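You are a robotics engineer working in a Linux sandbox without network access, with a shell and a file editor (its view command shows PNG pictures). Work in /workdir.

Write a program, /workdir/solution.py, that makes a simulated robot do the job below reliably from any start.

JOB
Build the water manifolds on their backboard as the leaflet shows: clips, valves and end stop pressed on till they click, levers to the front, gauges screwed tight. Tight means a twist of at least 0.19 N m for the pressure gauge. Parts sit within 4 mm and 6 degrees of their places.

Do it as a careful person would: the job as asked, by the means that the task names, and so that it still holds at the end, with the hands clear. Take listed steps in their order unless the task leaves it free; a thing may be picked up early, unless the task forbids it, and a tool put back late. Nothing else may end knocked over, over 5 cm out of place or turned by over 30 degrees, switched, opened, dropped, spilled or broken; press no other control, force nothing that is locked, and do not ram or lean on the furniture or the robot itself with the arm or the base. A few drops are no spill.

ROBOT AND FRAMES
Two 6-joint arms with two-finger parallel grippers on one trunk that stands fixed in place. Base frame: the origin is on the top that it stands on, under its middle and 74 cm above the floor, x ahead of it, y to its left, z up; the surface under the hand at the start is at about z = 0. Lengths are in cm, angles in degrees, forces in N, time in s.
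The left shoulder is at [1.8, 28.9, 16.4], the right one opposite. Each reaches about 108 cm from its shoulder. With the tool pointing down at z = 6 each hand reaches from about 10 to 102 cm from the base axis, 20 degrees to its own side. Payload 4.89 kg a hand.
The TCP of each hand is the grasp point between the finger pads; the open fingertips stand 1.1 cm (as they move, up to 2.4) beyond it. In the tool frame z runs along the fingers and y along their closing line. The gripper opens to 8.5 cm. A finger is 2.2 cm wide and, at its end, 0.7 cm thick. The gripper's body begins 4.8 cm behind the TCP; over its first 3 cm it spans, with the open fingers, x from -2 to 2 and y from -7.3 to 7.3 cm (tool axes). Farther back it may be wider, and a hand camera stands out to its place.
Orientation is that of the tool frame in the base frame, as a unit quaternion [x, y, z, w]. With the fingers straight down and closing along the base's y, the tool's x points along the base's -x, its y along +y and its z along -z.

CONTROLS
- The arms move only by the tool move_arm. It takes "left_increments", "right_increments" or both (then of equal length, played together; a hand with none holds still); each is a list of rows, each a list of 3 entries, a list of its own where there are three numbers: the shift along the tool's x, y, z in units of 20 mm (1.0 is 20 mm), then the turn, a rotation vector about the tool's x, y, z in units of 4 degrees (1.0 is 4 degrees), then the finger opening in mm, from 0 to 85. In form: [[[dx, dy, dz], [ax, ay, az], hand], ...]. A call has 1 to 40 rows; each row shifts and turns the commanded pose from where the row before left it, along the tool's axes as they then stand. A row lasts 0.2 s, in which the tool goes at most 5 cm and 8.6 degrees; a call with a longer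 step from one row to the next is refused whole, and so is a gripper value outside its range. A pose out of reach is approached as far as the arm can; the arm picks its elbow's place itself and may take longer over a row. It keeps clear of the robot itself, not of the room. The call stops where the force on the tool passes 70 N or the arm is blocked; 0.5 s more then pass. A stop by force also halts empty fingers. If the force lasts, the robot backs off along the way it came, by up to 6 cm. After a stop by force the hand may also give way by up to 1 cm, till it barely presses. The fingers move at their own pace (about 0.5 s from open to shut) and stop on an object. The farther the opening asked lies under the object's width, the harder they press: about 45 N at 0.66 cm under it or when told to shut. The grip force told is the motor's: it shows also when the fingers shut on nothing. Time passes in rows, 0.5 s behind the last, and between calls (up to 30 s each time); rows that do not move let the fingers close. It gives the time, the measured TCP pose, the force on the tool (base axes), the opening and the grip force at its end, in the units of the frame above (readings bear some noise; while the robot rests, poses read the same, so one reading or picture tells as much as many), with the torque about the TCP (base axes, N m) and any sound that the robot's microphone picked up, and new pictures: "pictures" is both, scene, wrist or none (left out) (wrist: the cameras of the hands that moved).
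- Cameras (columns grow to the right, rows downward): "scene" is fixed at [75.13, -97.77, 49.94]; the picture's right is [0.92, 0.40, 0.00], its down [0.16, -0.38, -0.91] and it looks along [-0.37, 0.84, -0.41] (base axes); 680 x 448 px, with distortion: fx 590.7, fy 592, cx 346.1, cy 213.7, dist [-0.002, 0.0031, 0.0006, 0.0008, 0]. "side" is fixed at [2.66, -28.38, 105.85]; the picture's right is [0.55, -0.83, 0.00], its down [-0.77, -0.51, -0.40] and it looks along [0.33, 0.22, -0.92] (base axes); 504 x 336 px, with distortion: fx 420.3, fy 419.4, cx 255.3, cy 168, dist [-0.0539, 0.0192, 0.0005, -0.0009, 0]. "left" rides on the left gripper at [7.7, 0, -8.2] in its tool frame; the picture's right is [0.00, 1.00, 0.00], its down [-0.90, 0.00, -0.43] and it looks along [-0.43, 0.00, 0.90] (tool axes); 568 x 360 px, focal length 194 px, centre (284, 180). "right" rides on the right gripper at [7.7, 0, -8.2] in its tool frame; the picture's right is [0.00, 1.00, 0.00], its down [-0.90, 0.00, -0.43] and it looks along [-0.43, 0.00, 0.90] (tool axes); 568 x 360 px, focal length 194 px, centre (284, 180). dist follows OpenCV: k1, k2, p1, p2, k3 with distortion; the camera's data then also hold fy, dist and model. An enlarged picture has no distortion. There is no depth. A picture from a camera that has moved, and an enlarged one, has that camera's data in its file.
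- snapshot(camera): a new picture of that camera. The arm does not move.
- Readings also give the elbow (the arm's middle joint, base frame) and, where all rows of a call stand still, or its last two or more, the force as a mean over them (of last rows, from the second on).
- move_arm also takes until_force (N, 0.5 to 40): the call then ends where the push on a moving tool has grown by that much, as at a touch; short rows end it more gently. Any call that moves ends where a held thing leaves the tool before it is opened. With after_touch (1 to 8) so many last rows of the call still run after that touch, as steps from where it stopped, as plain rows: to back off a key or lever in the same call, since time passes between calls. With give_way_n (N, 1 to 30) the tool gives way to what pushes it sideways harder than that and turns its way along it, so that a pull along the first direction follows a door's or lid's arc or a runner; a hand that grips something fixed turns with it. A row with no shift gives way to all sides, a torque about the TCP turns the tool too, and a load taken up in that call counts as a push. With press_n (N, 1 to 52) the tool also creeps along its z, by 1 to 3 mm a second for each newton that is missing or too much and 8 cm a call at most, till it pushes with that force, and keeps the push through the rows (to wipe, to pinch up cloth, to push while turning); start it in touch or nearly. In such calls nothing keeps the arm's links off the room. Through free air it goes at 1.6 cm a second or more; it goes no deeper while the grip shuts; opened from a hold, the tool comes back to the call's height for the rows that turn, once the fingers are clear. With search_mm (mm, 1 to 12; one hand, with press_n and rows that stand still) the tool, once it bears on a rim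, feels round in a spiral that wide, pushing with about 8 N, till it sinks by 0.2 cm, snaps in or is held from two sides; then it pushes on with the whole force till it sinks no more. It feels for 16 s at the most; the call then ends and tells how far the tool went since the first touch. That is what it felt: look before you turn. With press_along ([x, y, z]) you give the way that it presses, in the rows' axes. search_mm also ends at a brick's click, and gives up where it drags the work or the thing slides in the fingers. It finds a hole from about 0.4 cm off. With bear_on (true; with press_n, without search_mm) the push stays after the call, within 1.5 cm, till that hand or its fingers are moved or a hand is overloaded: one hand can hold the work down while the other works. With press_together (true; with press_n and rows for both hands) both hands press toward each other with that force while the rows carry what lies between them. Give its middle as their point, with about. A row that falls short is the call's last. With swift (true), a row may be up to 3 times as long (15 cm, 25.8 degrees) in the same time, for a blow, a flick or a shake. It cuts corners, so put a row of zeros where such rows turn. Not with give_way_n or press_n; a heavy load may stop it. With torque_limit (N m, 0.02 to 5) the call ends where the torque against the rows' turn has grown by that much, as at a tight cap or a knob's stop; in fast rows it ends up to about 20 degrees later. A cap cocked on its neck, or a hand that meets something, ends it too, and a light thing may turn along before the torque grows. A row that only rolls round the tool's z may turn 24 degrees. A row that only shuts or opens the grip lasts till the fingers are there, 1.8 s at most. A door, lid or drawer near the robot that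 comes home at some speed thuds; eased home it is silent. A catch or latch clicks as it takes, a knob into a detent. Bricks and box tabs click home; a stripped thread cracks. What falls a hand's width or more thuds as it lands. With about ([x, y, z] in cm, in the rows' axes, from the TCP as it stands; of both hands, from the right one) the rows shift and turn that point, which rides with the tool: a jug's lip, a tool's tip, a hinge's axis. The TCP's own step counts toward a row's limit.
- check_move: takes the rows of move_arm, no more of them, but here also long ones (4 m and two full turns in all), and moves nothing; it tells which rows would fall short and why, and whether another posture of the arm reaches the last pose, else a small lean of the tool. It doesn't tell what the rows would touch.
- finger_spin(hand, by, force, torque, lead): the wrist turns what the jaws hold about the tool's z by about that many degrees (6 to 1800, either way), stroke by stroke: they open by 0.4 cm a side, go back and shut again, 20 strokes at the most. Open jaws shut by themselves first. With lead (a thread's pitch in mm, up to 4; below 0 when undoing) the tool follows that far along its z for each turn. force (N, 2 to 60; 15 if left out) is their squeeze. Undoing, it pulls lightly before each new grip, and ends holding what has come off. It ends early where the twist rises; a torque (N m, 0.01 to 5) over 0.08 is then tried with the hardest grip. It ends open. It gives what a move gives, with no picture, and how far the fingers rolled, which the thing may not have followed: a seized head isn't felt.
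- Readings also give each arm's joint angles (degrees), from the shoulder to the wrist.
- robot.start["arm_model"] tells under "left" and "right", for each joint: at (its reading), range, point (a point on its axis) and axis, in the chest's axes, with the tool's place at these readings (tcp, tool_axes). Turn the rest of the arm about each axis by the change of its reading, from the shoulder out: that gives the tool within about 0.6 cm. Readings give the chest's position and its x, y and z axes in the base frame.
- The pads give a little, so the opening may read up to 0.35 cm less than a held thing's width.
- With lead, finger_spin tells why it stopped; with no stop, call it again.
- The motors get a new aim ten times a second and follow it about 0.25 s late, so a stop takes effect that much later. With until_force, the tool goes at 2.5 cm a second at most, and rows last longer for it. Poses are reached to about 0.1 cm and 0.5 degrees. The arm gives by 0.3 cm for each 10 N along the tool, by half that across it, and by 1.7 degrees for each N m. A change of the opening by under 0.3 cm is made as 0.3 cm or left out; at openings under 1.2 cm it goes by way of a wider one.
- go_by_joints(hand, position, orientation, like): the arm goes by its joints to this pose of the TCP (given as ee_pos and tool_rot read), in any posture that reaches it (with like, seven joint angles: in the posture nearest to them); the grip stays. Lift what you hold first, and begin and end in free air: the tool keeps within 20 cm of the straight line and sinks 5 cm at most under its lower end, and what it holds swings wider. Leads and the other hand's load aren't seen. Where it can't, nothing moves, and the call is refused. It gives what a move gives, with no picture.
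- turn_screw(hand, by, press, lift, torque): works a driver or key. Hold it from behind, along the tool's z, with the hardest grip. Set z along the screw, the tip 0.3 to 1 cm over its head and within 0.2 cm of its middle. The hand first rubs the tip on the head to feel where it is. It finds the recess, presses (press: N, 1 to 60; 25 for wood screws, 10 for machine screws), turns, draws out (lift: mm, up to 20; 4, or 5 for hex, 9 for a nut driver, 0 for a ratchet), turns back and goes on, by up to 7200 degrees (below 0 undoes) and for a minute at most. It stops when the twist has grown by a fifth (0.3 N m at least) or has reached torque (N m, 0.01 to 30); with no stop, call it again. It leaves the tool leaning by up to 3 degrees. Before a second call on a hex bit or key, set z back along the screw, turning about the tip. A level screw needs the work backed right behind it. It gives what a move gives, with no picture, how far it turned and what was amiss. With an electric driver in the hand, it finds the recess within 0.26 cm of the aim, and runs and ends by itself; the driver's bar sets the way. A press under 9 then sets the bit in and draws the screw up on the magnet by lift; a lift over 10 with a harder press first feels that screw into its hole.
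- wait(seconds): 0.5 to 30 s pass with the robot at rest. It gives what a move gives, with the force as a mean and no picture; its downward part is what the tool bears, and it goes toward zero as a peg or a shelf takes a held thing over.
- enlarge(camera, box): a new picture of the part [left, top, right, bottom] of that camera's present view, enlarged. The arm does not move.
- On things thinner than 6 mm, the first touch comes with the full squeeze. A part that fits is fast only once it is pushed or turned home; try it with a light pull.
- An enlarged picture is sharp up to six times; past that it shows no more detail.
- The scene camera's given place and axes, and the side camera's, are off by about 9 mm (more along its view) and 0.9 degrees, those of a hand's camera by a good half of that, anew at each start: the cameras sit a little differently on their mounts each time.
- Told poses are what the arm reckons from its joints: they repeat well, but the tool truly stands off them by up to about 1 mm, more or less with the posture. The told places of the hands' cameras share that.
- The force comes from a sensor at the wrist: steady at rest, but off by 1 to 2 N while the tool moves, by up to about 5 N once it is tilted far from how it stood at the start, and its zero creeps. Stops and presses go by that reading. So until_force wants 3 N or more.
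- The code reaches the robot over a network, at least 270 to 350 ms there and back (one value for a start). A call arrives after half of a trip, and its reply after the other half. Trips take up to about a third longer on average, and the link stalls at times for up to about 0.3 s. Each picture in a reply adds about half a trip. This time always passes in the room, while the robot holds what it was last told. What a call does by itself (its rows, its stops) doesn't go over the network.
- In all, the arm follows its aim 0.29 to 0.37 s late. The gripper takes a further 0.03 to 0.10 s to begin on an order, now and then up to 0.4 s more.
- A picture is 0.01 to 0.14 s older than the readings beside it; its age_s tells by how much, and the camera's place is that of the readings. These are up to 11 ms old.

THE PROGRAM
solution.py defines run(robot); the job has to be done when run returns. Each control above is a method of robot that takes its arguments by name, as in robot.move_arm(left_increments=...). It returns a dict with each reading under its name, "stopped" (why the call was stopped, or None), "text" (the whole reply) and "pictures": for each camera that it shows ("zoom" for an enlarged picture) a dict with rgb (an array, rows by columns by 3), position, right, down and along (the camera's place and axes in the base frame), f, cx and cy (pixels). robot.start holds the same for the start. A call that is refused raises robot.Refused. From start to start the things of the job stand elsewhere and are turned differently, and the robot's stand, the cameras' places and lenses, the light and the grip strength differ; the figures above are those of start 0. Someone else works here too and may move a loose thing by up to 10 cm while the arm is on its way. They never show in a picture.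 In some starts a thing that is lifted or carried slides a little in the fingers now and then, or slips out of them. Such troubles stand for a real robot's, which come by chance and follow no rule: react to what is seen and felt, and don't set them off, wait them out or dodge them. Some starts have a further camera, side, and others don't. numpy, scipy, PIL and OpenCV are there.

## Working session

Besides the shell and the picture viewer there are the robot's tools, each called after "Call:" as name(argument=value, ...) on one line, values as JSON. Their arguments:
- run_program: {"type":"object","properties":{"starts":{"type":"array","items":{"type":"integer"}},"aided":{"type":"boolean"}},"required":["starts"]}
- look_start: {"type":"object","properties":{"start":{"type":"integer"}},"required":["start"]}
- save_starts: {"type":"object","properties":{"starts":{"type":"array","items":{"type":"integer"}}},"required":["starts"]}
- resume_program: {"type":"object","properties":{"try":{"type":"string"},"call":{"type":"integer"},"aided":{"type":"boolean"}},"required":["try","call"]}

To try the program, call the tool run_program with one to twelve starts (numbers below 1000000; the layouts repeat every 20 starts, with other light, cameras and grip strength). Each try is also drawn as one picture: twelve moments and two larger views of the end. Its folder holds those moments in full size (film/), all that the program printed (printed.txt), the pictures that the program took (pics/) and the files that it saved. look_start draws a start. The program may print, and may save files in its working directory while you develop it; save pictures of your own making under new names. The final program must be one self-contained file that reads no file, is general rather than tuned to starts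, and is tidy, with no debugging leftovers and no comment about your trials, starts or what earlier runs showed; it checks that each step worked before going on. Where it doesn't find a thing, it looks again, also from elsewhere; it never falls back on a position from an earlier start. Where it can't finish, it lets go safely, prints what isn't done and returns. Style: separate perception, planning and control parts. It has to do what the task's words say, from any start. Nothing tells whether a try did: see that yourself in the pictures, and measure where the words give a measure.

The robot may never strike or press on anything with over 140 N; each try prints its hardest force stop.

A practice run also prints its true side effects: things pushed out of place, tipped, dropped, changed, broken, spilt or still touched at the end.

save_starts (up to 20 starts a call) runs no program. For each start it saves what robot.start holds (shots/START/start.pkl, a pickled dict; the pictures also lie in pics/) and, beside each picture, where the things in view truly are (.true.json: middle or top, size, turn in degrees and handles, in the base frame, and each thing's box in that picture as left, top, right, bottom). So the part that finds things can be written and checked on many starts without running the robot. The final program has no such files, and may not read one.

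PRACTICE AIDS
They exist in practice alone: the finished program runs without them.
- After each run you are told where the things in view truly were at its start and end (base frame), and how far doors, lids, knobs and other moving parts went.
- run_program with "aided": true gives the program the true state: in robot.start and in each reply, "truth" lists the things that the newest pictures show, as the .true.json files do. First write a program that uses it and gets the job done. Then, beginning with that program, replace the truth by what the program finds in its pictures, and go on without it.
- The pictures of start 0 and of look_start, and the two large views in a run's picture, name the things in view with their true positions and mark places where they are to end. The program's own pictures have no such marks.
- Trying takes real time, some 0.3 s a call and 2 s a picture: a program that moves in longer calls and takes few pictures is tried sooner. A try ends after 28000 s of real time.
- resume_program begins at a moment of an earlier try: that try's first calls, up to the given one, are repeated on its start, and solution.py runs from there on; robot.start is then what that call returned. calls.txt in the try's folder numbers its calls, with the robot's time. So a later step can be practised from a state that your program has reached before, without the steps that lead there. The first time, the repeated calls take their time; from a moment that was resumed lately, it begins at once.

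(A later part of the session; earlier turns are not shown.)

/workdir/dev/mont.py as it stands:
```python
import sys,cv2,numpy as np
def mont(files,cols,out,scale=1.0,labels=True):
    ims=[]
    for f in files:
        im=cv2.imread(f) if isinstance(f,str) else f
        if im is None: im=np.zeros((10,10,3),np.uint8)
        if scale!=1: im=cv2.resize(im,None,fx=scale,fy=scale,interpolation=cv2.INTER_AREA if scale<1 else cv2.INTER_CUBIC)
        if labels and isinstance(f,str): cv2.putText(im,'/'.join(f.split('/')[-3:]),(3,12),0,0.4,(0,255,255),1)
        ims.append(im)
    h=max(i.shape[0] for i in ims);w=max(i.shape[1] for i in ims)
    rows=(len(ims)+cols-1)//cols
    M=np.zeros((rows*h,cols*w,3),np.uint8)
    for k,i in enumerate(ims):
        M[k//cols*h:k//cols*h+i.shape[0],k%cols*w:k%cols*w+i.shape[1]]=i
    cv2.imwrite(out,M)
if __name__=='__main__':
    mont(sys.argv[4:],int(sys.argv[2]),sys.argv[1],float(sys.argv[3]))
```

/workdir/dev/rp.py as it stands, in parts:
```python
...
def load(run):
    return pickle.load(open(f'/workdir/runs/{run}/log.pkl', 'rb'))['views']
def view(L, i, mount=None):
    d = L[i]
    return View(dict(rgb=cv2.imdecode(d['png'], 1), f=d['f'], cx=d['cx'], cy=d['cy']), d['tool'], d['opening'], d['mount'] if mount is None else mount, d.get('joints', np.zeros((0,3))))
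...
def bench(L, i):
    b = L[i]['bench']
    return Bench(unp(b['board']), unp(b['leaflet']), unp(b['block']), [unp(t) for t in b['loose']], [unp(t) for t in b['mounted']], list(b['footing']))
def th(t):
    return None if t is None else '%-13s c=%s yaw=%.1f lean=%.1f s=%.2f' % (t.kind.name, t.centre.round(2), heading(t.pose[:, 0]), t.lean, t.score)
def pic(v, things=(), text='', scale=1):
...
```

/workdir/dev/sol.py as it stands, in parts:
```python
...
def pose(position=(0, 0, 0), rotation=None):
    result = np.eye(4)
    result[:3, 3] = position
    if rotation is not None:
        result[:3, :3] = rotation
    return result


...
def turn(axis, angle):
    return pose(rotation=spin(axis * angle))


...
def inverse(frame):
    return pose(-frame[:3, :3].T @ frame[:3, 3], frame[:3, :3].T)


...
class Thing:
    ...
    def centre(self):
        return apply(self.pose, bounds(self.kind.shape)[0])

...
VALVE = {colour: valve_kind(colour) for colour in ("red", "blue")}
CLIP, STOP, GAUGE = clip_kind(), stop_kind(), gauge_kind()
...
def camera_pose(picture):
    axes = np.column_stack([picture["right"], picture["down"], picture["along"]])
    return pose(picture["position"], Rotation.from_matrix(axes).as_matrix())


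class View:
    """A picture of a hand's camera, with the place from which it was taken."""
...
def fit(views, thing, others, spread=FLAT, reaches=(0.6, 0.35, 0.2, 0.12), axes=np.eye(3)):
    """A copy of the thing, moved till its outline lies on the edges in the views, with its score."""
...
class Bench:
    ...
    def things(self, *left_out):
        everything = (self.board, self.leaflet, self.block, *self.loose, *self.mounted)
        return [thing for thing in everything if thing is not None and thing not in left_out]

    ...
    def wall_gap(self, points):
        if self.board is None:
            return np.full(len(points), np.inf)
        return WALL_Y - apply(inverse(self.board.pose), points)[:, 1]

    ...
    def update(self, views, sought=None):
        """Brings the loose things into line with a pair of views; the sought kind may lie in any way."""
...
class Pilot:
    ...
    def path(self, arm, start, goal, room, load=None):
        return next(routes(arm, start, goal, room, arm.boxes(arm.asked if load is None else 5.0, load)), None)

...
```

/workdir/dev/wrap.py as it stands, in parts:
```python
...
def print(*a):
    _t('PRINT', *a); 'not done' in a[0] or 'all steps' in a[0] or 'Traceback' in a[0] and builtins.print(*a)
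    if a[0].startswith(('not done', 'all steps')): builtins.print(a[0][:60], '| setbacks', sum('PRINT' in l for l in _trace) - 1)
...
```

View /tmp/m.png

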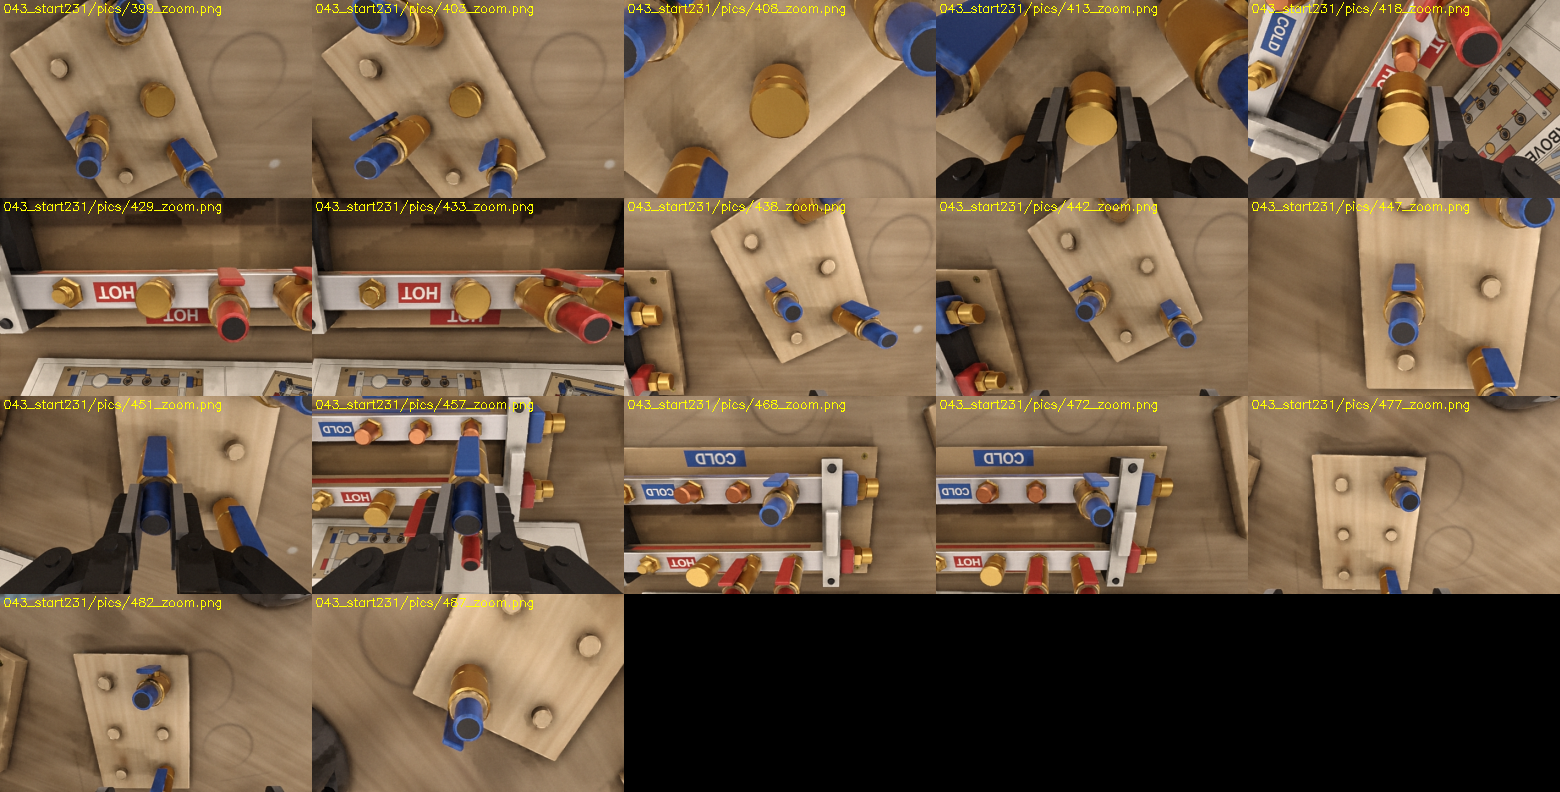

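```bash
cd /workdir && python3 - <<'E'
import glob,sys
sys.path.insert(0,'dev')
from mont import mont
f=sorted(glob.glob('runs/043_start231/pics/*.png'))
g=[x for x in f if int(x.split('/')[-1][:3]) in (477,482,487,491,496,507,511,546,550,636,640,645,649)]
mont(g[:12] if False else g[:9]+g[-3:],3,'/tmp/m.png',0.9)
E
cat dev/src/20_perception.py
```

```text
# ======================================================================================
# Perception
# ======================================================================================

COLOURS = ("red", "blue", "brass", "copper", "white", "black")
FLAT = (2.0, 2.0, 0, 0, 0, 15.0)             # how far a fit may stray: x, y, z, and turns about them
UPRIGHT = (1.0, 1.0, 1.0, 0, 0, 15.0)
IN_HAND = (0.5, 0.05, 0.5, 0.5, 6.0, 6.0)
SLIDING = (0, 0, 0.5, 0, 0, 0)
LOOSE = (2.0, 2.0, 1.5, 10.0, 10.0, 15.0)
PLAIN, SURE, DOUBTFUL = 0.65, 0.5, 0.35      # scores at which a thing is settled, believed and given up


def ramp(values, low, high):
    return np.clip((values - low) / (high - low), 0, 1)


def colour_index(materials):
    """For each material its colour map; the last map is blank, for those without one."""
    return np.array([COLOURS.index(m) if m in COLOURS else len(COLOURS) for m in materials], int)


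def camera_pose(picture):
    axes = np.column_stack([picture["right"], picture["down"], picture["along"]])
    return pose(picture["position"], Rotation.from_matrix(axes).as_matrix())


class View:
    """A picture of a hand's camera, with the place from which it was taken."""

    def __init__(self, picture, tool, opening, mount, joints):
        self.rgb, self.focal = picture["rgb"], picture["f"]
        self.middle = np.array([picture["cx"], picture["cy"]]) - 0.5
        self.tool = tool
        self.set_mount(mount)
        self.robot = [(gripper_shape(round(max(opening, 0.0), 1)), tool), (TRUNK, np.eye(4)),
                      *((JOINT, pose(joint)) for joint in joints[self.contains(self.project(joints), -200)])]

    def set_mount(self, mount):
        self.camera = self.tool @ mount
        self.eye = self.camera[:3, 3]

    @cached_property
    def tones(self):
        return cv2.GaussianBlur(np.sqrt(self.rgb.astype(np.float32) / 255), (0, 0), 0.8)

    @cached_property
    def colours(self):
        """For each pixel, how much it looks like each of the COLOURS."""
        red, green, blue = cv2.split(cv2.GaussianBlur(self.rgb.astype(np.float32), (0, 0), 0.7))
        total = red + green + blue + 20
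        u, v, light = (red - green) / total, (green - blue) / total, total / 3
        chroma = np.hypot(u, v)
        brass = ramp(v - 0.35 * u, 0.08, 0.12)
        return np.dstack([ramp(u - v, 0.09, 0.2), ramp(-u - v, 0.06, 0.16), brass,
                          ramp(u, 0.11, 0.16) * ramp(v, 0.05, 0.08) * (1 - brass),
                          ramp(light / 4000 - chroma, -0.04, 0.0) * ramp(light, 65, 100),
                          ramp(-light, -90, -55) * ramp(-chroma, -0.13, -0.06) + np.maximum(np.log(70 / light), 0),
                          0 * u])

    def project(self, points):
        local = (points - self.eye) @ self.camera[:3, :3]
        return local[..., :2] / np.maximum(local[..., 2:], 0.1) * self.focal + self.middle

    def rays(self, pixels):
        slopes = (pixels - self.middle) / self.focal
        return unit(np.column_stack([slopes, np.ones(len(slopes))])) @ self.camera[:3, :3].T

    def pixel_size(self, point):
        return max((point - self.eye) @ self.camera[:3, 2], 1.0) / self.focal

    def contains(self, pixels, margin=3):
        height, width = self.rgb.shape[:2]
        return np.all((pixels > margin) & (pixels < (width - 1 - margin, height - 1 - margin)), axis=-1)

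    def colour_at(self, points, index):
        height, width = self.rgb.shape[:2]
        pixels = np.clip(self.project(points) + 0.5, 0, (width - 1, height - 1)).astype(int)
        return self.colours[pixels[..., 1], pixels[..., 0], index]

    def cover(self, bodies):
        """The pixels that these bodies take up."""
        mask = np.zeros(self.rgb.shape[:2], np.uint8)
        for shape, frame in bodies:
            for solid in shape:
                points = apply(frame, solid.corners)
                if np.all((points - self.eye) @ self.camera[:3, 2] > 0.1):
                    cv2.fillConvexPoly(mask, cv2.convexHull(self.project(points).round().astype(np.int32)), 1)
        return cv2.dilate(mask, np.ones((5, 5)))


@dataclass
class Outline:
    """Points where a piece of a shape stands against something of another material."""
    points: np.ndarray
    normals: np.ndarray
    inner: np.ndarray
    outer: np.ndarray

    def __getitem__(self, keep):
        return Outline(self.points[keep], self.normals[keep], self.inner[keep], self.outer[keep])

    def __len__(self):
        return len(self.points)


def own_outline(shape, eye, spacing, inset):
    """The outline that an eye sees of a shape standing alone, all in the shape's frame."""
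    pieces = [solid.outline(eye, spacing) for solid in shape]
    points, normals = (np.vstack(part) for part in zip(*pieces))
    materials = np.repeat([solid.material for solid in shape], [len(piece[0]) for piece in pieces])
    reach = np.linalg.norm(points - eye, axis=1)
    probes = np.vstack([points - inset * normals, points + inset * normals])
    depth, met = (result.reshape(2, -1) for result in cast([(shape, np.eye(4))], eye, unit(probes - eye)))
    keep = (met[0] == materials) & (met[1] != materials) & np.all(depth > reach - 0.3 - 6 * inset, axis=0)
    return Outline(points, normals, colour_index(materials), colour_index(met[1]))[keep]


def seen_outline(view, thing, others):
    """The part of a thing's outline that a view shows, with its shares of the whole and of the unhidden part."""
    size = view.pixel_size(thing.centre)
    spacing = max(3 * size, thing.radius / 40)
    own = own_outline(thing.kind.shape, apply(inverse(thing.pose), view.eye), spacing, max(1.2 * size, 0.06))
    line = Outline(apply(thing.pose, own.points), own.normals @ thing.pose[:3, :3].T, own.inner, own.outer)
    line = line[view.contains(view.project(line.points))]
    offsets = line.points + 2 * size * line.normals - view.eye
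    depth, behind = cast([*view.robot, *(other.body for other in others)], view.eye, unit(offsets))
    blends = (colour_index(behind) == line.inner) & (line.inner < len(COLOURS)) & (line.outer == len(COLOURS))
    unhidden = depth > np.linalg.norm(offsets, axis=1) - 0.4
    line = line[unhidden & ~blends]
    return line, len(line) / max(len(own), 1), len(line) / max(unhidden.sum(), 1)


def edge_offsets(view, line, reach):
    """For each outline point, by how many pixels the picture's edge lies outward of it (nan: none)."""
    pixels = view.project(line.points)
    across = unit(view.project(line.points + 0.01 * line.normals) - pixels)
    steps = np.arange(-reach - 3, reach + 4)
    probes = (pixels[:, None] + across[:, None] * steps[:, None]).astype(np.float32)
    tones = cv2.remap(view.tones, probes[..., 0], probes[..., 1], cv2.INTER_LINEAR, borderMode=cv2.BORDER_REPLICATE)
    slope = np.linalg.norm(tones[:, 3:-1] - tones[:, 1:-3], axis=2)
    columns, rows = np.clip(probes + 0.5, 0, np.array(view.rgb.shape[1::-1]) - 1).astype(int).transpose(2, 0, 1)
    colour = view.colours[rows, columns, line.inner[:, None]]
    fading = np.clip(colour[:, :-6] - colour[:, 6:], -0.3, 1.0)
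    peak = (slope[:, 1:-1] >= slope[:, 2:]) & (slope[:, 1:-1] >= slope[:, :-2]) & (slope[:, 1:-1] > 0.015)
    merit = peak * np.minimum(slope[:, 1:-1], 0.1) * (0.35 + fading) * np.exp(-(steps[3:-3] / reach) ** 2)
    best, each = merit.argmax(1), np.arange(len(line))
    before, top, after = (slope[each, best + k] for k in range(3))
    offsets = steps[3:-3][best] + np.clip(0.5 * (before - after) / (before - 2 * top + after - 1e-9), -0.5, 0.5)
    return np.where(merit.max(1) > 0, offsets, np.nan), across


def edge_misfits(view, thing, others, reach):
    """Outline points, their misfits in units of the expected scatter, and how a shift would cut those."""
    line = seen_outline(view, thing, others)[0]
    if not len(line):
        return np.zeros((0, 3)), np.zeros(0), np.zeros((0, 3))
    size = view.pixel_size(thing.centre)
    reach = int(np.clip(reach / size, 2, 40))
    offsets, across = edge_offsets(view, line, reach)
    local = (line.points - view.eye) @ view.camera[:3, :3]
    pull = np.column_stack([across, -np.sum(across * local[:, :2], axis=1) / local[:, 2]])
    pull = (pull * view.focal / local[:, 2:]) @ view.camera[:3, :3].T
    found, scatter = np.isfinite(offsets), max(0.7, reach / 3)
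    return line.points[found], offsets[found] / scatter, pull[found] / scatter


def twist_columns(points, pull, frame):
    """How the misfits answer to shifts along, and turns about, the axes of a frame."""
    moments = np.radians(np.cross(points - frame[:3, 3], pull))
    return np.hstack([pull @ frame[:3, :3], moments @ frame[:3, :3]])


def twisted(frame, twist):
    """The motion in the base frame that a twist in the given frame stands for."""
    return frame @ pose(twist[:3], spin(twist[3:])) @ inverse(frame)


def robust_step(columns, misfits, strayed, spread):
    """The least-squares step that discounts outliers and keeps the whole change within its spread."""
    spread = np.maximum(spread, 1e-5)
    step = np.zeros(len(spread))
    for scale in (3.0, 1.5, 1.0, 1.0, 1.0):
        weighted = columns.T * (0.25 / (1 + ((misfits - columns @ step) / scale) ** 2))
        step = np.linalg.solve(weighted @ columns + np.diag(spread ** -2.0), weighted @ misfits - strayed / spread ** 2)
    return step


def fit(views, thing, others, spread=FLAT, reaches=(0.6, 0.35, 0.2, 0.12), axes=np.eye(3)):
    """A copy of the thing, moved till its outline lies on the edges in the views, with its score."""
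    thing, strayed = Thing(thing.kind, thing.pose), np.zeros(6)
    for reach in reaches:
        points, misfits, pull = map(np.concatenate, zip(*(edge_misfits(v, thing, others, reach) for v in views)))
        frame = pose(thing.centre, axes)
        step = robust_step(twist_columns(points, pull, frame), misfits, strayed, np.array(spread))
        thing.pose, strayed = twisted(frame, step) @ thing.pose, strayed + step
    thing.score = agreement(views, thing, others)[0]
    return thing


def balance(index):
    """Weights for outline points that give the small patches of a colour a fair say."""
    weights = (index < len(COLOURS)) / np.sqrt(np.bincount(index)[index])
    return weights / max(weights.sum(), 1e-9)


def agreement(views, thing, others):
    """How well the views bear out a thing's colours and edges (0 to 1), and how much of it they show."""
    scores, shares = [], []
    for view in views:
        line, share, distinct = seen_outline(view, thing, others)
        if len(line) < 8:
            continue
        size = view.pixel_size(thing.centre)
        offsets, _ = edge_offsets(view, line, int(max(3, 0.25 / size)))
        sharp = np.mean(np.abs(offsets) < max(1.2, 0.08 / size))
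        inset = max(2 * size, 0.15) * line.normals
        inner, outer = (view.colour_at(line.points + side, line.inner) for side in (-inset, inset))
        contrast = np.clip(inner - outer, -1, 1)
        tinted = np.any(line.inner < len(COLOURS))
        score = np.sqrt(sharp * max(contrast @ balance(line.inner), 0.0)) if tinted else sharp
        score *= ramp(distinct, 0.3, 0.75)
        telling = np.isin(line.inner, colour_index(thing.kind.anchor[1]))
        scores.append(score * ramp(contrast[telling].mean(), -0.1, 0.3) if telling.sum() > 5 else score)
        shares.append(share)
    return (np.average(scores, weights=shares), max(shares)) if scores else (0.0, 0.0)


@lru_cache(maxsize=None)
def stencil(kind, bearing):
    """Probes inside and outside a kind's outline, as seen from one of a few rounded bearings."""
    centre, radius = bounds(kind.shape)
    eye = centre + (30 + radius) * unit(np.array(bearing) + (0.011, 0.007, 0.003))
    line = own_outline(kind.shape, eye, kind.grain / 2, kind.grain / 3)
    if not np.any(line.inner < len(COLOURS)):
        return np.zeros((64, 3)), np.zeros((64, 3)), np.full(64, len(COLOURS))
    chosen = np.random.default_rng(0).choice(len(line), 64, p=balance(line.inner))
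    points, step = line.points[chosen], kind.grain * line.normals[chosen]
    return points - step, points + step, line.inner[chosen]


def strange_pixels(view, kind, known):
    """The pixels that have the colour of a kind's anchor and aren't accounted for, and a step to sample them by."""
    step = max(kind.grain * view.focal / max(view.eye[2], 10.0), 1.0)
    colours = kind.anchor[1]
    accounted = [([solid for solid in thing.kind.shape if solid.material in colours or thing.kind is LEAFLET],
                  thing.pose) for thing in known]
    mask = (view.colours[..., colour_index(colours)].max(2) > 0.5) * (1 - view.cover([*view.robot, *accounted]))
    return cv2.morphologyEx(mask, cv2.MORPH_CLOSE, np.ones((int(4 * step) | 1,) * 2)) > 0, step


def anchor_places(view, kind, known, heights):
    """For each height, the points there that the view shows in the colour of a kind's anchor."""
    mask, step = strange_pixels(view, kind, known)
    grid = np.mgrid[0:mask.shape[1] - 1:step, 0:mask.shape[0] - 1:step].reshape(2, -1).T.round().astype(int)
    rays = view.rays(grid[mask[grid[:, 1], grid[:, 0]]])
    rays = rays[rays[:, 2] < -0.3]
    return [view.eye + rays * ((height - view.eye[2]) / rays[:, 2:]) for height in heights]


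def match(view, kind, way, origins, probes=slice(None)):
    """How well a view's colours follow the outline of a kind, turned this way, at each of these origins."""
    bearings = np.round(3 * unit(view.eye - origins - way @ bounds(kind.shape)[0]) @ way).astype(int)
    _, first, group = np.unique(bearings @ (1, 8, 64), return_index=True, return_inverse=True)
    stencils = [stencil(kind, tuple(bearing)) for bearing in bearings[first]]
    inside, outside, index = (np.array(part)[:, probes] for part in zip(*stencils))
    inner, outer = (view.colour_at(origins[:, None] + (side @ way.T)[group], index[group])
                    for side in (inside, outside))
    return np.mean(np.clip(inner - outer, -1, 1), axis=1)


def proposals(views, kind, rest, places):
    """Scored poses that match the pictures: turned as in the rest, in any heading, the anchor at one of the places."""
    span = np.linalg.norm(apply(rest, corners(kind.shape))[:, :2] - apply(rest, kind.anchor[0])[:2], axis=1).max()
    turns = 1 if kind.round and abs(rest[2, 2]) > 0.99 else int(np.clip(4.5 * span / kind.grain, 30, 180))
    for yaw in np.arange(turns) * 360 / turns:
        way = spin(Z * yaw) @ rest[:3, :3]
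        origins = places - way @ kind.anchor[0]
        for probes, least in ((slice(12), 0.15), (slice(None), 0.25)):
            if len(origins):
                origins = origins[match(views[0], kind, way, origins, probes) > least]
        if len(origins):
            scores = np.mean([match(view, kind, way, origins) for view in views], axis=0)
            yield from ((scores[k], pose(origins[k], way)) for k in np.argsort(-scores)[:40])


def refine(views, kind, known, guesses, spread):
    """Fits the most promising of the (score, pose, sort) guesses that differ from each other; the best first."""
    tried, sightings = [], []
    for score, frame, sort in sorted(guesses, key=lambda guess: -guess[0]):
        guess = Thing(kind, frame)
        centre = guess.centre
        if any(np.linalg.norm(place - centre) < 3 and (sort == other_sort or other_score > score + 0.15)
               for other_score, other_sort, place in tried):
            continue
        tried.append((score, sort, centre))
        sighting = fit(views, guess, known, spread, np.array([1.8, 1.0, 0.55, 0.3]) * kind.grain)
        if agreement(views, sighting, known)[1] > 0.4:
            sightings.append(sighting)
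        if len(tried) >= 20:
            break
    return sorted(sightings, key=lambda thing: -thing.score)


def detect(views, kind, known, levels=(0.0,), wanted=lambda places, level: np.ones(len(places), bool)):
    """Sightings of a kind at rest on a level top in the first view, besides the known things; the best first."""
    sorts = list(itertools.product(levels, kind.rests))
    layers = anchor_places(views[0], kind, known, [level + apply(rest, kind.anchor[0])[2] for level, rest in sorts])
    guesses = [(score - 0.05 * (rest is not kind.rests[0]), frame, sort)
               for sort, ((level, rest), places) in enumerate(zip(sorts, layers))
               for score, frame in proposals(views, kind, rest, places[wanted(places, level)])]
    return refine(views, kind, known, guesses, FLAT)


def detect_tumbled(views, kind, known, wanted):
    """Sightings of a kind that lies anyhow, at the places where both views show its anchor's colour."""
    places = np.vstack(anchor_places(views[0], kind, known, np.arange(0.6, 15, 2 * kind.grain)))
    places = places[wanted(places) & views[1].contains(views[1].project(places))]
    columns, rows = views[1].project(places).round().astype(int).T
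    places = places[strange_pixels(views[1], kind, known)[0][rows, columns]]
    places = places[np.argsort(np.linalg.norm(views[1].project(places) - views[1].middle, axis=1))[:3000]]
    guesses = []
    for sort, way in enumerate(kind.tumbles):
        lowest = apply(way, kind.anchor[0])[2] - apply(way, corners(kind.shape))[:, 2].min()
        guesses += [(*guess, sort) for guess in proposals(views, kind, way, places[places[:, 2] > lowest - 1])]
    return refine(views, kind, known, guesses, LOOSE)


def measure(views, flat, others):
    """A thing's pose: as it was fitted flat on its top, unless the views say clearly that it is otherwise."""
    loose = fit(views, flat, others, LOOSE, (0.6, 0.6, 0.35, 0.2, 0.12))
    points = corners(flat.kind.shape)
    lifted = np.abs(apply(loose.pose, points) - apply(flat.pose, points))[:, 2].max()
    if flat.lean < 1:
        return loose if lifted > 0.6 and loose.score > flat.score + 0.06 else flat
    return loose if loose.score > flat.score else flat


def sight_in_hand(view, held):
    """A held thing as the camera of that hand sees it."""
    return fit([view], held, [], IN_HAND, (0.5, 0.3, 0.15, 0.1, 0.08), view.tool[:3, :3])


def slip_in_hand(view, before, pads):
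    """The motion by which a held thing has slid down since it was sighted, or else swung about the pads."""
    slid = [fit([view], Thing(before.kind, shift(z=-slide) @ before.pose), [], SLIDING, (0.4, 0.2, 0.1, 0.08))
            for slide in (0.0, 0.5, 1.0, 1.6)]
    best = max(slid, key=lambda thing: thing.score + 0.04 * (thing is slid[0]))
    if best.score < before.score - 0.2:
        swung = [sight_in_hand(view, Thing(before.kind, twisted(pads, (0, 0, 0, 0, swing, 0)) @ before.pose))
                 for swing in range(-48, 49, 12)]
        swung = [thing for thing in swung if angle_between(thing.pose[:3, 2], before.pose[:3, 2]) > 9]
        best = max([best, *swung], key=lambda thing: thing.score + 0.15 * (thing is best))
    return best.pose @ inverse(before.pose) if best.score > DOUBTFUL else np.eye(4)


def overlap(first, second):
    """The share of one thing that claims the same room as another."""
    if np.linalg.norm(first.centre - second.centre) > first.radius + second.radius:
        return 0.0
    return np.mean(depth_in(second, apply(first.pose, core(first.kind.shape))) > 0)


def recognise_board(views, glimpse):
    """The board, if a closer view bears out a glimpse of it; it is judged freely, as the camera isn't calibrated."""
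    board = max([fit(views, glimpse, []), *detect(views, BOARD, [])], key=lambda thing: thing.score)
    return board if fit(views, board, [], LOOSE, (1.0, 0.6, 0.35, 0.2, 0.12)).score > SURE + 0.05 else None


def adjust(views, board, others, mount):
    """A camera's place on its hand and the board's pose, both moved till the board's outline fits all the views."""
    spread, strayed = np.array([0.6, 0.6, 0.8, 0.8, 0.8, 0.8, *FLAT]), np.zeros(12)
    board = Thing(board.kind, board.pose)
    for reach in (1.6, 1.6, 1.2, 0.8, 0.8, 0.5, 0.3, 0.2, 0.15, 0.12):
        columns, misfits = [], []
        for view in views:
            view.set_mount(mount)
            points, misfit, pull = edge_misfits(view, board, others, reach)
            columns.append(np.hstack([-twist_columns(points, pull, view.camera),
                                      twist_columns(points, pull, board.pose)]))
            misfits.append(misfit)
        step = robust_step(np.vstack(columns), np.concatenate(misfits), strayed, spread)
        strayed += step
        mount, board.pose = mount @ pose(step[:3], spin(step[3:6])), board.pose @ pose(step[6:9], spin(step[9:]))
    for view in views:
        view.set_mount(mount)
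    board.score = agreement(views, board, others)[0]
    return mount, board


def calibrate(views, guess, others, mount):
    """The camera's true place on its hand and the board's pose, sought from guesses all round a rough one."""
    for _ in range(2):
        starts = [guess.pose @ shift(x, y) for x, y in itertools.product((0, -1.4, 1.4), repeat=2)]
        true_mount, guess = max((adjust(views, Thing(BOARD, start), others, mount) for start in starts),
                                key=lambda result: result[1].score)
    return true_mount, guess


@dataclass
class Bench:
    """What is known to stand on the bench."""
    board: Thing = None
    leaflet: Thing = None
    block: Thing = None
    loose: list = field(default_factory=list)
    mounted: list = field(default_factory=list)
    footing: list = field(default_factory=list)      # places at which something has been seen to rest
    refuted: list = field(default_factory=list)      # readings of things that the fingers have found wrong

    def things(self, *left_out):
        everything = (self.board, self.leaflet, self.block, *self.loose, *self.mounted)
        return [thing for thing in everything if thing is not None and thing not in left_out]

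    def lacking(self, kind):
        return KIT[kind] - sum(thing.kind is kind for thing in self.loose + self.mounted)

    def over_slab(self, points, margin=0.0):
        """Which points lie over the backboard or the valve block."""
        over = np.zeros(len(points), bool)
        for slab in (self.board, self.block):
            if slab is not None:
                local = np.abs(apply(inverse(slab.pose), points)[:, :2])
                over |= np.all(local < slab.kind.shape[0].high[:2] + margin, axis=1)
        return over

    def wall_gap(self, points):
        if self.board is None:
            return np.full(len(points), np.inf)
        return WALL_Y - apply(inverse(self.board.pose), points)[:, 1]

    def may_hold(self, places, level=None):
        """Where a thing can be: at all, or at rest on this level."""
        inside = (self.wall_gap(places) > 2) & (np.hypot(*places[:, :2].T) > 6) & (depth_in(self.leaflet, places) < -1)
        if level is None:
            return inside
        if level == 0:
            return inside & ~self.over_slab(places, -2.0)
        return inside & (self.over_slab(places, 5.0) | (self.block is None))

    def update(self, views, sought=None):
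        """Brings the loose things into line with a pair of views; the sought kind may lie in any way."""
        due = [thing for thing in self.loose if agreement(views, thing, self.things(thing))[1] > 0.5]
        again = [fit(views, thing, self.things(thing)) for thing in due]
        self.loose = [thing for thing in self.loose if thing not in due]
        self.admit(views, [thing for thing in again
                           if thing.kind is not STOP and (thing.kind is not sought or thing.lean < 5)], PLAIN)
        kinds = [kind for kind in KIT if sum(thing.kind is kind for thing in self.mounted) < KIT[kind]]
        tumbled = []
        if sought is not None and self.lacking(sought) > 0:
            tumbled = [Thing(sought, thing.pose, thing.score - 0.08)
                       for thing in detect_tumbled(views, sought, self.things(), self.may_hold)]
        for order in (views, views[::-1]):
            fresh = [thing for kind in kinds for thing in detect(order, kind, self.things(), (0, SLAB), self.may_hold)]
            self.admit(views, again + fresh + tumbled, SURE)
        self.admit(views, again, DOUBTFUL)
        self.update_block(views)

    def admit(self, views, sightings, least):
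        """Notes the sightings that earn this score, the best first, where nothing else is known to be."""
        def merit(thing):
            """The end stop comes late, as it looks much like the foot of a valve."""
            return thing.score - 0.08 * (thing.lean > 20) - 0.25 * (thing.kind is STOP)

        for sighting in sorted(sightings, key=merit, reverse=True):
            needed = least if self.lacking(sighting.kind) > 0 else PLAIN
            if sighting.score > needed - 0.15 and self.has_room(sighting):
                thing = self.settle(views, sighting)
                if thing.score > needed and self.has_room(thing) and agreement(views, thing, self.things())[1] > 0.35:
                    self.loose = [other for other in self.loose if not overlap(thing, other)] + [thing]
                    self.footing.append(thing.centre[:2])

    def settle(self, views, sighting):
        """The likeliest reading of a sighting: either way round, not sunk in what bears it, and level if it may be."""
        kind, others = sighting.kind, self.things()
        sight = np.mean([view.eye for view in views], axis=0) - sighting.centre
        sight /= sight[2]
        guesses = [sighting.pose @ way for way in (np.eye(4), *kind.lookalikes)]
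        if 1 < sighting.lean < 25:
            guesses += [shift(*(sighting.centre + (level + bounds(kind.shape)[0][2] - sighting.centre[2]) * sight))
                        @ turn(Z, heading(sighting.pose[:, 0])) @ shift(*-bounds(kind.shape)[0]) for level in (0, SLAB)]
        readings = [fit(views, Thing(kind, guess), others) for guess in guesses]
        readings.append(measure(views, max(readings, key=lambda thing: thing.score), others))
        for thing in readings:
            points = apply(thing.pose, corners(kind.shape))
            sunk = np.max(SLAB * self.over_slab(points, -0.4) - points[:, 2])
            if 0.15 < sunk < 1.4:
                thing.pose = shift(*(sunk * sight)) @ thing.pose
                thing.score = agreement(views, thing, others)[0]
        return max(readings, key=self.likelihood)

    def likelihood(self, thing):
        """A clip's rib hardly shows, so a clip is taken to be the right way up till the fingers find it isn't."""
        refuted = any(wrong.kind is thing.kind and distance(wrong.pose, thing.pose) < 0.6
                      and angle_between(wrong.pose[:3, 2], thing.pose[:3, 2]) < 20 for wrong in self.refuted)
        return (thing.score + 0.06 * (thing.lean < 1) - 0.1 * (thing.kind is CLIP and thing.lean > 130)
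                - 0.3 * (refuted or not self.has_room(thing)))

    def has_room(self, thing):
        """Whether a thing can be where it seems to be.

        Hollow parts may stand over pins and stubs; a manifold ousts the small parts that its pieces were taken for.
        """
        rivals = [other for other in self.loose if other.kind.tube or not thing.kind.tube]
        return (not any(overlap(thing, other) for other in rivals)
                and all(overlap(thing, other) < 0.2 for other in (self.board, self.leaflet, *self.mounted))
                and apply(thing.pose, corners(thing.kind.shape))[:, 2].min() > -1.0)

    def update_block(self, views):
        """The valve block is told by its edges and by the valves that stand on its pegs."""
        standing = [thing for thing in self.loose if thing.kind in VALVE.values() and thing.lean < 10
                    and abs(thing.pose[2, 3] - SLAB) < 0.5]
        others = self.things(self.block)
        if self.block is not None:
            score, share = agreement(views, fit(views, self.block, others), others)
            if share < 0.3 or score > SURE or not standing:
                return
        pegs = np.array([(x, y, SLAB) for x, y in PEGS])
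        guesses = [shift(*valve.pose[:2, 3]) @ turn(Z, heading(valve.pose[:, 0])) @ shift(-x, -y)
                   for valve in standing[:3] for x, y in PEGS]
        blocks = [fit(views, Thing(BLOCK, guess), others, reaches=(0.9, 0.5, 0.3, 0.15)) for guess in guesses]

        def merit(block):
            taken = sum(np.linalg.norm(apply(block.pose, pegs) - v.pose[:3, 3], axis=1).min() < 0.6 for v in standing)
            return block.score + 0.1 * taken

        if blocks and max(blocks, key=merit).score > DOUBTFUL:
            self.block = max(blocks, key=merit)
```

View /tmp/m.png

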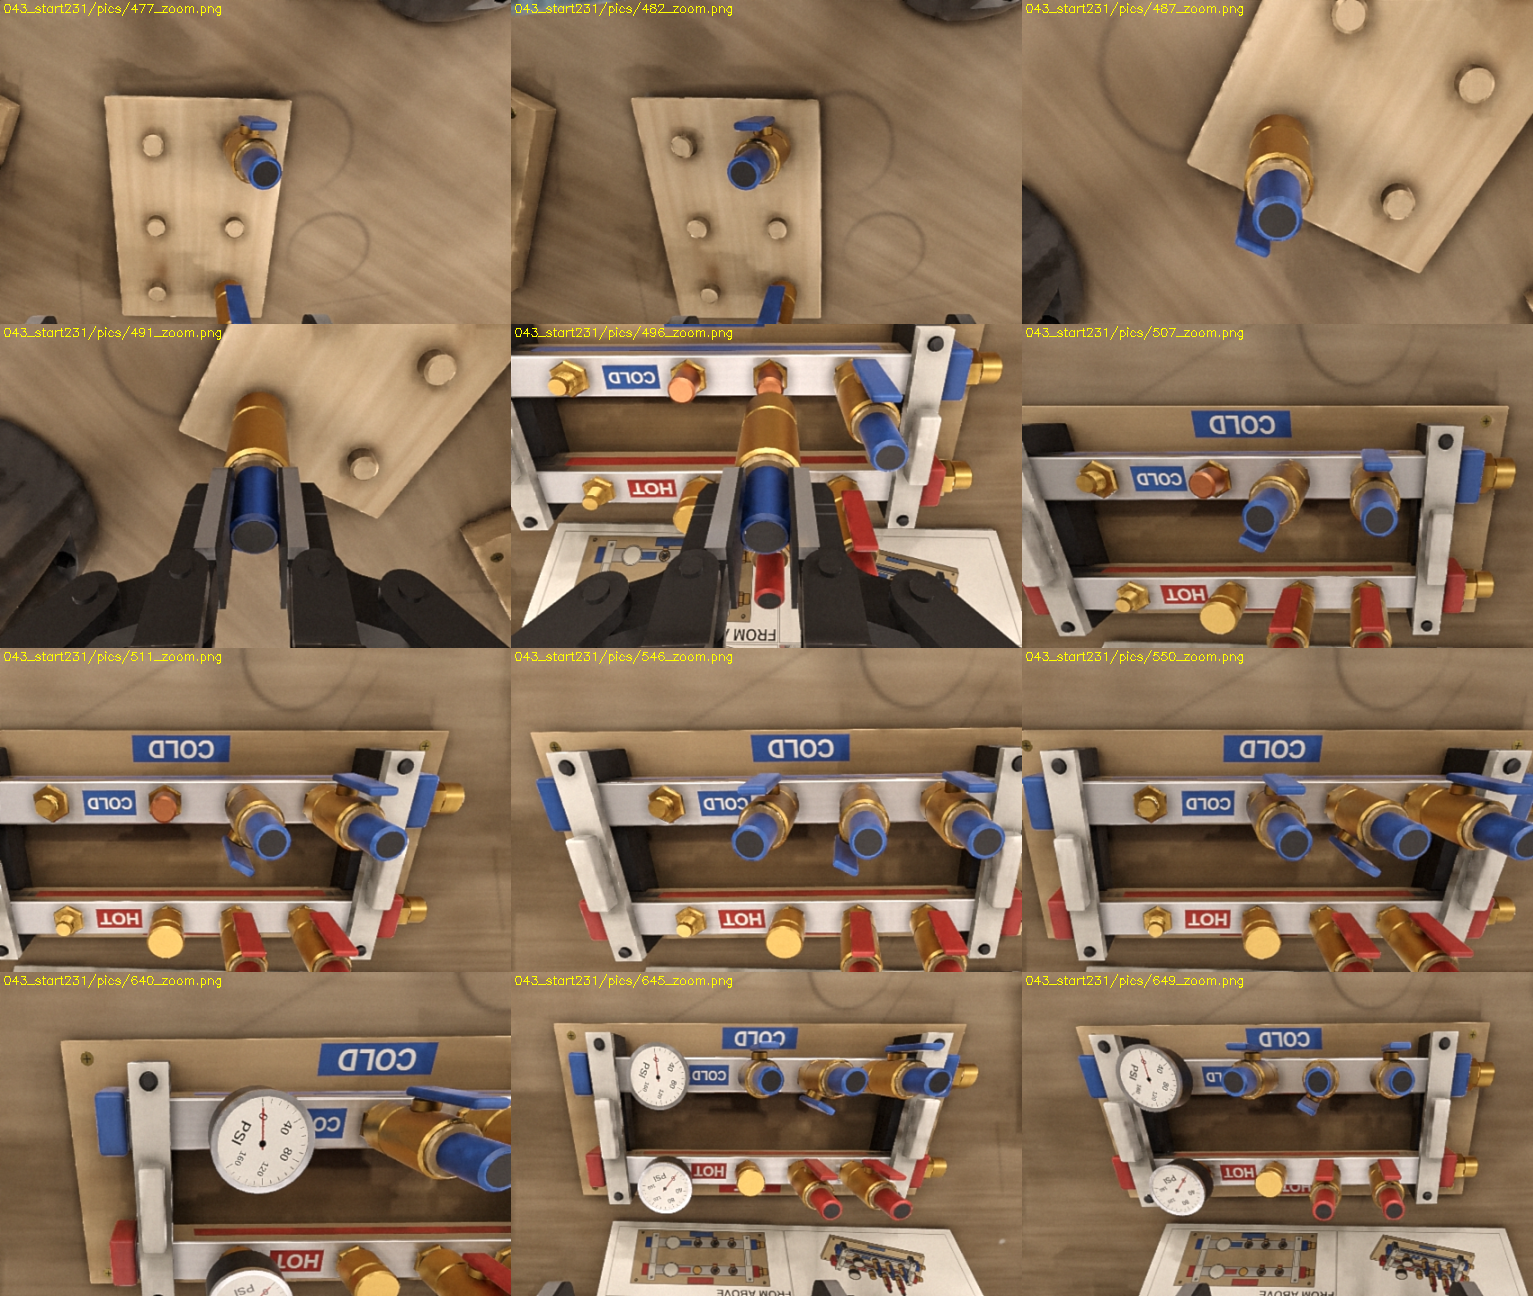

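```bash
cd /workdir; cat runs/043_start231/pics/477_zoom.json; echo; cat runs/043_start231/pics/000_left.json; echo; grep -n "calib\|board\|leaflet\|known" runs/044_start231/trace.txt | cut -c1-200; python3 - <<'E'
import sys; sys.path.insert(0,'dev')
from rp import *
L=load('044_start238'); b=bench(L,18)
ph=[t for t in b.loose if t.kind is CLIP]
print([th(t) for t in ph], b.wall_gap(np.array([t.centre for t in ph])))
mont([pic(view(L,i),ph,str(i),1.3) for i in (16,17)],2,'/tmp/m.png')
E
```

```text
{"position": [24.38, 33.59, 25.19], "right": [-0.505, 0.8631, -0.001], "down": [0.7779, 0.4557, 0.4326], "along": [0.3739, 0.2176, -0.9016], "f": 356.3, "cx": 213.3, "cy": 268.2, "age_s": 0.042}
{"position": [44.5, 52.77, 39.12], "right": [-0.0, 1.0, -0.0003], "down": [0.9024, 0.0002, 0.4309], "along": [0.4309, -0.0003, -0.9024], "f": 194.0, "cx": 284.0, "cy": 180.0, "age_s": 0.036}
2:[7 7s] board v1 backboard c=[40.29  3.98  3.6 ] yaw=-89.5 lean=0.0 s=0.72
5:[30 45s] leaflet v5 leaflet c=[62.5   9.84 13.25] yaw=-91.5 lean=0.0 s=0.68
7:[57 91s] calib left v11 [ 7.74  0.45 -7.89] off [0. 0. 0.] backboard c=[39.46  4.93  3.6 ] yaw=-90.1 lean=0.0 s=0.92
9:[83 142s] calib right v17 [ 7.84 -0.02 -8.15] off [-0.02 -0.1  -0.  ] backboard c=[39.46  4.93  3.6 ] yaw=-90.1 lean=0.0 s=0.92
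15:[118 214s]    known valve block c=[32.04 38.9   1.4 ] yaw=-61.1 lean=0.0 s=0.95
16:[118 214s]    known red valve c=[38.38 38.95  6.01] yaw=-60.7 lean=0.0 s=0.73
17:[118 214s]    known blue valve c=[33.12 36.04  6.01] yaw=-61.3 lean=0.0 s=0.71
18:[118 214s]    known blue valve c=[35.53 44.22  6.01] yaw=-59.3 lean=0.0 s=0.70
19:[118 214s]    known end stop c=[30.62 41.62  3.3 ] yaw=-1.3 lean=0.0 s=0.89
20:[118 214s]    known red valve c=[27.87 33.18  6.01] yaw=-61.8 lean=0.0 s=0.62
21:[118 214s]    known cold manifold c=[15.01  7.29  2.75] yaw=-86.0 lean=0.0 s=0.80
22:[118 214s]    known hot manifold c=[25.65  2.36  2.75] yaw=-95.1 lean=0.0 s=0.77
23:[118 214s]    known gauge c=[ 24.04 -37.52   2.11] yaw=-28.3 lean=0.0 s=0.71
24:[118 214s]    known gauge c=[ 49.   -33.91   2.12] yaw=-15.9 lean=0.0 s=0.90
25:[118 214s]    known clip c=[ 44.23 -18.77   1.11] yaw=88.0 lean=0.0 s=0.84
26:[118 214s]    known clip c=[ 45.75 -25.26   1.11] yaw=-80.9 lean=0.0 s=0.83
['clip          c=[45.68 32.15  1.27] yaw=44.5 lean=11.3 s=0.69', 'clip          c=[ 23.13 -13.4    2.27] yaw=-27.7 lean=88.1 s=0.54'] [ 0.48 48.63]
```

View /tmp/m.png

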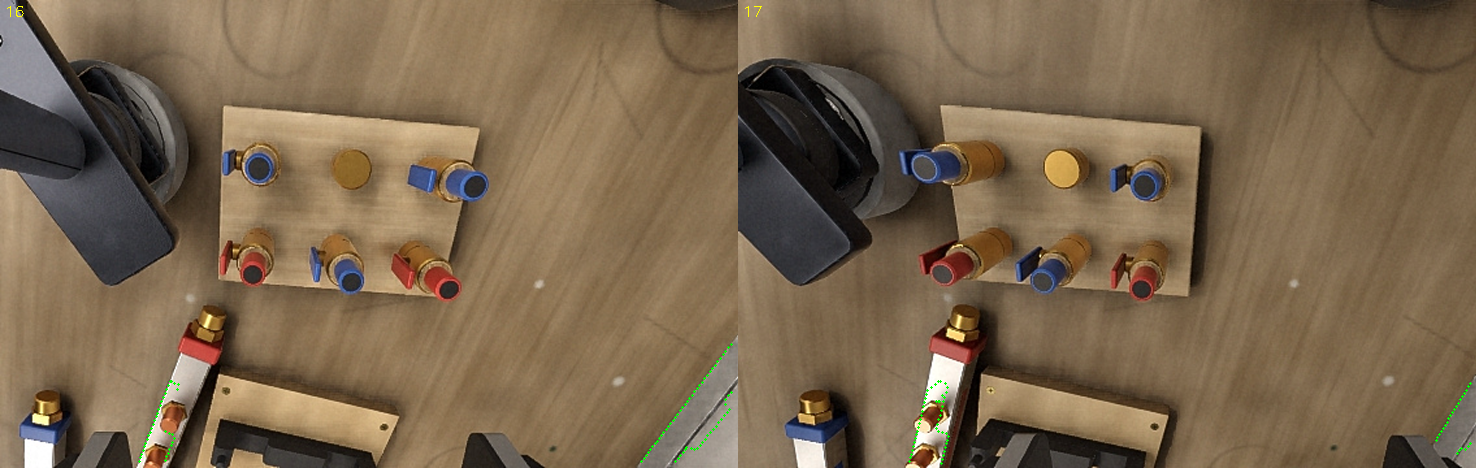

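```bash
cd /workdir && cat > dev/rp2.py <<'E'
"""views from the pics of a run without log, with the mounts of a logged run of the same start"""
import json, glob
from rp import *
def told_views(run, logged, side_mount_index, opening=8.5):
    L = load(logged); told = L[0]['mount']; mount = L[side_mount_index]['mount']
    def get(n, opening=opening):
        f = glob.glob(f'/workdir/runs/{run}/pics/{n:03d}_*.png')[0]; j = json.load(open(f[:-3] + 'json'))
        j['rgb'] = cv2.imread(f)[..., ::-1].copy()
        return View(j, camera_pose(j) @ inverse(told), opening, mount, np.zeros((0, 3)))
    return L, get
E
grep -n "scan\|attempt" runs/044_start231/trace.txt | sed -n 1,40p | cut -c1-120; python3 - <<'E'
import sys; sys.path.insert(0,'dev')
from rp2 import *
L=load('044_start231')
print(L[0]['mount'][:3,3], [ (i,L[i]['mount'][:3,3]) for i in (12,18,19,56,57)])
E
```

```text
10:[91 158s]  scan left v19 [40. 39.  2.] 56 loose 5
12:[102 183s]  scan left v21 [20.  5.  2.] 56 loose 7
13:[110 202s]  scan right v23 [ 27. -28.   2.] 56 loose 11
14:[118 214s]  scan right v25 [ 46. -30.   2.] 56 loose 11
27:[118 214s] == attempt hot manifold
28:[127 225s]  scan left v27 [26.  2.  3.] 47 loose 11
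36:[152 271s] == attempt cold manifold
37:[161 282s]  scan left v34 [15.  7.  3.] 47 loose 10
45:[187 328s] == attempt left clip
47:[199 344s]  scan right v41 [ 44. -19.   1.] 34 loose 9
57:[228 397s] == attempt right clip
58:[237 409s]  scan right v48 [ 46. -25.   1.] 34 loose 8
68:[266 457s] == attempt red valve on outlet 1
69:[275 468s]  scan left v55 [28. 33.  6.] 30 loose 8
81:[308 527s] == attempt red valve on outlet 2
82:[317 537s]  scan left v62 [38. 39.  6.] 30 loose 7
92:[346 588s] == attempt end stop on outlet 3
93:[355 600s]  scan left v69 [31. 42.  3.] 26 loose 6
102:[383 658s] == attempt blue valve on outlet 1
103:[392 668s]  scan left v76 [33. 36.  6.] 30 loose 5
114:[422 720s] == attempt blue valve on outlet 2
116:[434 742s]  scan right v83 [25. 38.  6.] 30 loose 4
125:[462 792s] == attempt blue valve on outlet 3
127:[474 813s]  scan left v90 [35. 44.  6.] 30 loose 3
137:[503 864s] == attempt gauge on the hot manifold
139:[515 881s]  scan right v97 [ 49. -34.   2.] 28 loose 2
152:[548 1047s] == attempt gauge on the cold manifold
154:[560 1069s]  scan left v104 [ 24. -38.   2.] 28 loose 1
[ 7.71 -0.01 -8.12] [(12, array([ 7.7 ,  0.05, -8.21])), (18, array([ 7.74,  0.45, -7.89])), (19, array([ 7.74,  0.45, -7.89])), (56, array([ 7.74,  0.45, -7.89])), (57, array([ 7.74,  0.45, -7.89]))]
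```

```bash
cd /workdir && python3 - <<'E'
import sys; sys.path.insert(0,'dev')
from rp2 import *
L,get=told_views('043_start231','044_start231',19)
b=bench(L,54)
for pair,k in (((314,318),'red'),((359,363),'red'),((399,403),'stop'),((438,442),'blue')):
    vs=[get(n) for n in pair]
    b.update(vs, STOP if k=='stop' else VALVE[k])
    print(pair,[th(t) for t in b.loose if t.kind is VALVE['blue']])
    tgt={314:(27.8,33.2),359:(38.4,39),399:(30.6,41.6),438:(33.1,36.1)}[pair[0]]
    b.loose=[t for t in b.loose if np.linalg.norm(t.centre[:2]-tgt)>2]
vs=[get(n) for n in (477,482)]
for side,mi in (('left',19),('right',41)):
    L,get2=told_views('043_start231','044_start231',mi)
    vs=[get2(n) for n in (477,482)]
    import copy
    bb=copy.copy(b); bb.loose=list(b.loose); bb.update(vs,VALVE['blue'])
    print(side,[th(t) for t in bb.loose if t.kind is VALVE['blue']])
    t=min(bb.loose,key=lambda t:np.linalg.norm(t.centre[:2]-(25,38.5)))
    print([ (y, round(fit(vs,Thing(t.kind,pose(t.pose[:3,3])@turn(Z,y)),bb.things(t)).score,2)) for y in range(-61,299,30)])
E
```

```text
(314, 318) ['blue valve    c=[33.14 36.05  6.  ] yaw=-61.6 lean=0.0 s=0.75', 'blue valve    c=[35.51 44.18  6.  ] yaw=-60.9 lean=0.0 s=0.72', 'blue valve    c=[25.83 38.79  6.  ] yaw=107.4 lean=0.0 s=0.60']
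(359, 363) ['blue valve    c=[25.83 38.79  6.  ] yaw=107.4 lean=0.0 s=0.60', 'blue valve    c=[33.17 36.07  6.  ] yaw=-61.1 lean=0.0 s=0.80', 'blue valve    c=[35.54 44.21  6.  ] yaw=-61.5 lean=0.0 s=0.78']
(399, 403) ['blue valve    c=[35.53 44.22  6.  ] yaw=-61.4 lean=0.0 s=0.78', 'blue valve    c=[33.15 36.08  6.  ] yaw=-62.0 lean=0.0 s=0.77', 'blue valve    c=[25.85 38.77  6.  ] yaw=101.1 lean=0.0 s=0.63']
(438, 442) ['blue valve    c=[35.52 44.19  6.  ] yaw=-60.6 lean=0.0 s=0.79', 'blue valve    c=[33.14 36.06  6.01] yaw=-61.1 lean=0.0 s=0.78']
left ['blue valve    c=[35.52 44.19  6.  ] yaw=-60.6 lean=0.0 s=0.79', 'blue valve    c=[25.   38.46  6.  ] yaw=-61.3 lean=0.0 s=0.77']
[(-61, np.float64(0.77)), (-31, np.float64(0.66)), (-1, np.float64(0.62)), (29, np.float64(0.62)), (59, np.float64(0.64)), (89, np.float64(0.57)), (119, np.float64(0.58)), (149, np.float64(0.6)), (179, np.float64(0.61)), (209, np.float64(0.58)), (239, np.float64(0.62)), (269, np.float64(0.67))]
right ['blue valve    c=[35.52 44.19  6.  ] yaw=-60.6 lean=0.0 s=0.79', 'blue valve    c=[25.28 37.88  6.01] yaw=-60.7 lean=0.0 s=0.61']
[(-61, np.float64(0.61)), (-31, np.float64(0.53)), (-1, np.float64(0.46)), (29, np.float64(0.41)), (59, np.float64(0.47)), (89, np.float64(0.36)), (119, np.float64(0.3)), (149, np.float64(0.34)), (179, np.float64(0.51)), (209, np.float64(0.39)), (239, np.float64(0.42)), (269, np.float64(0.5))]
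```

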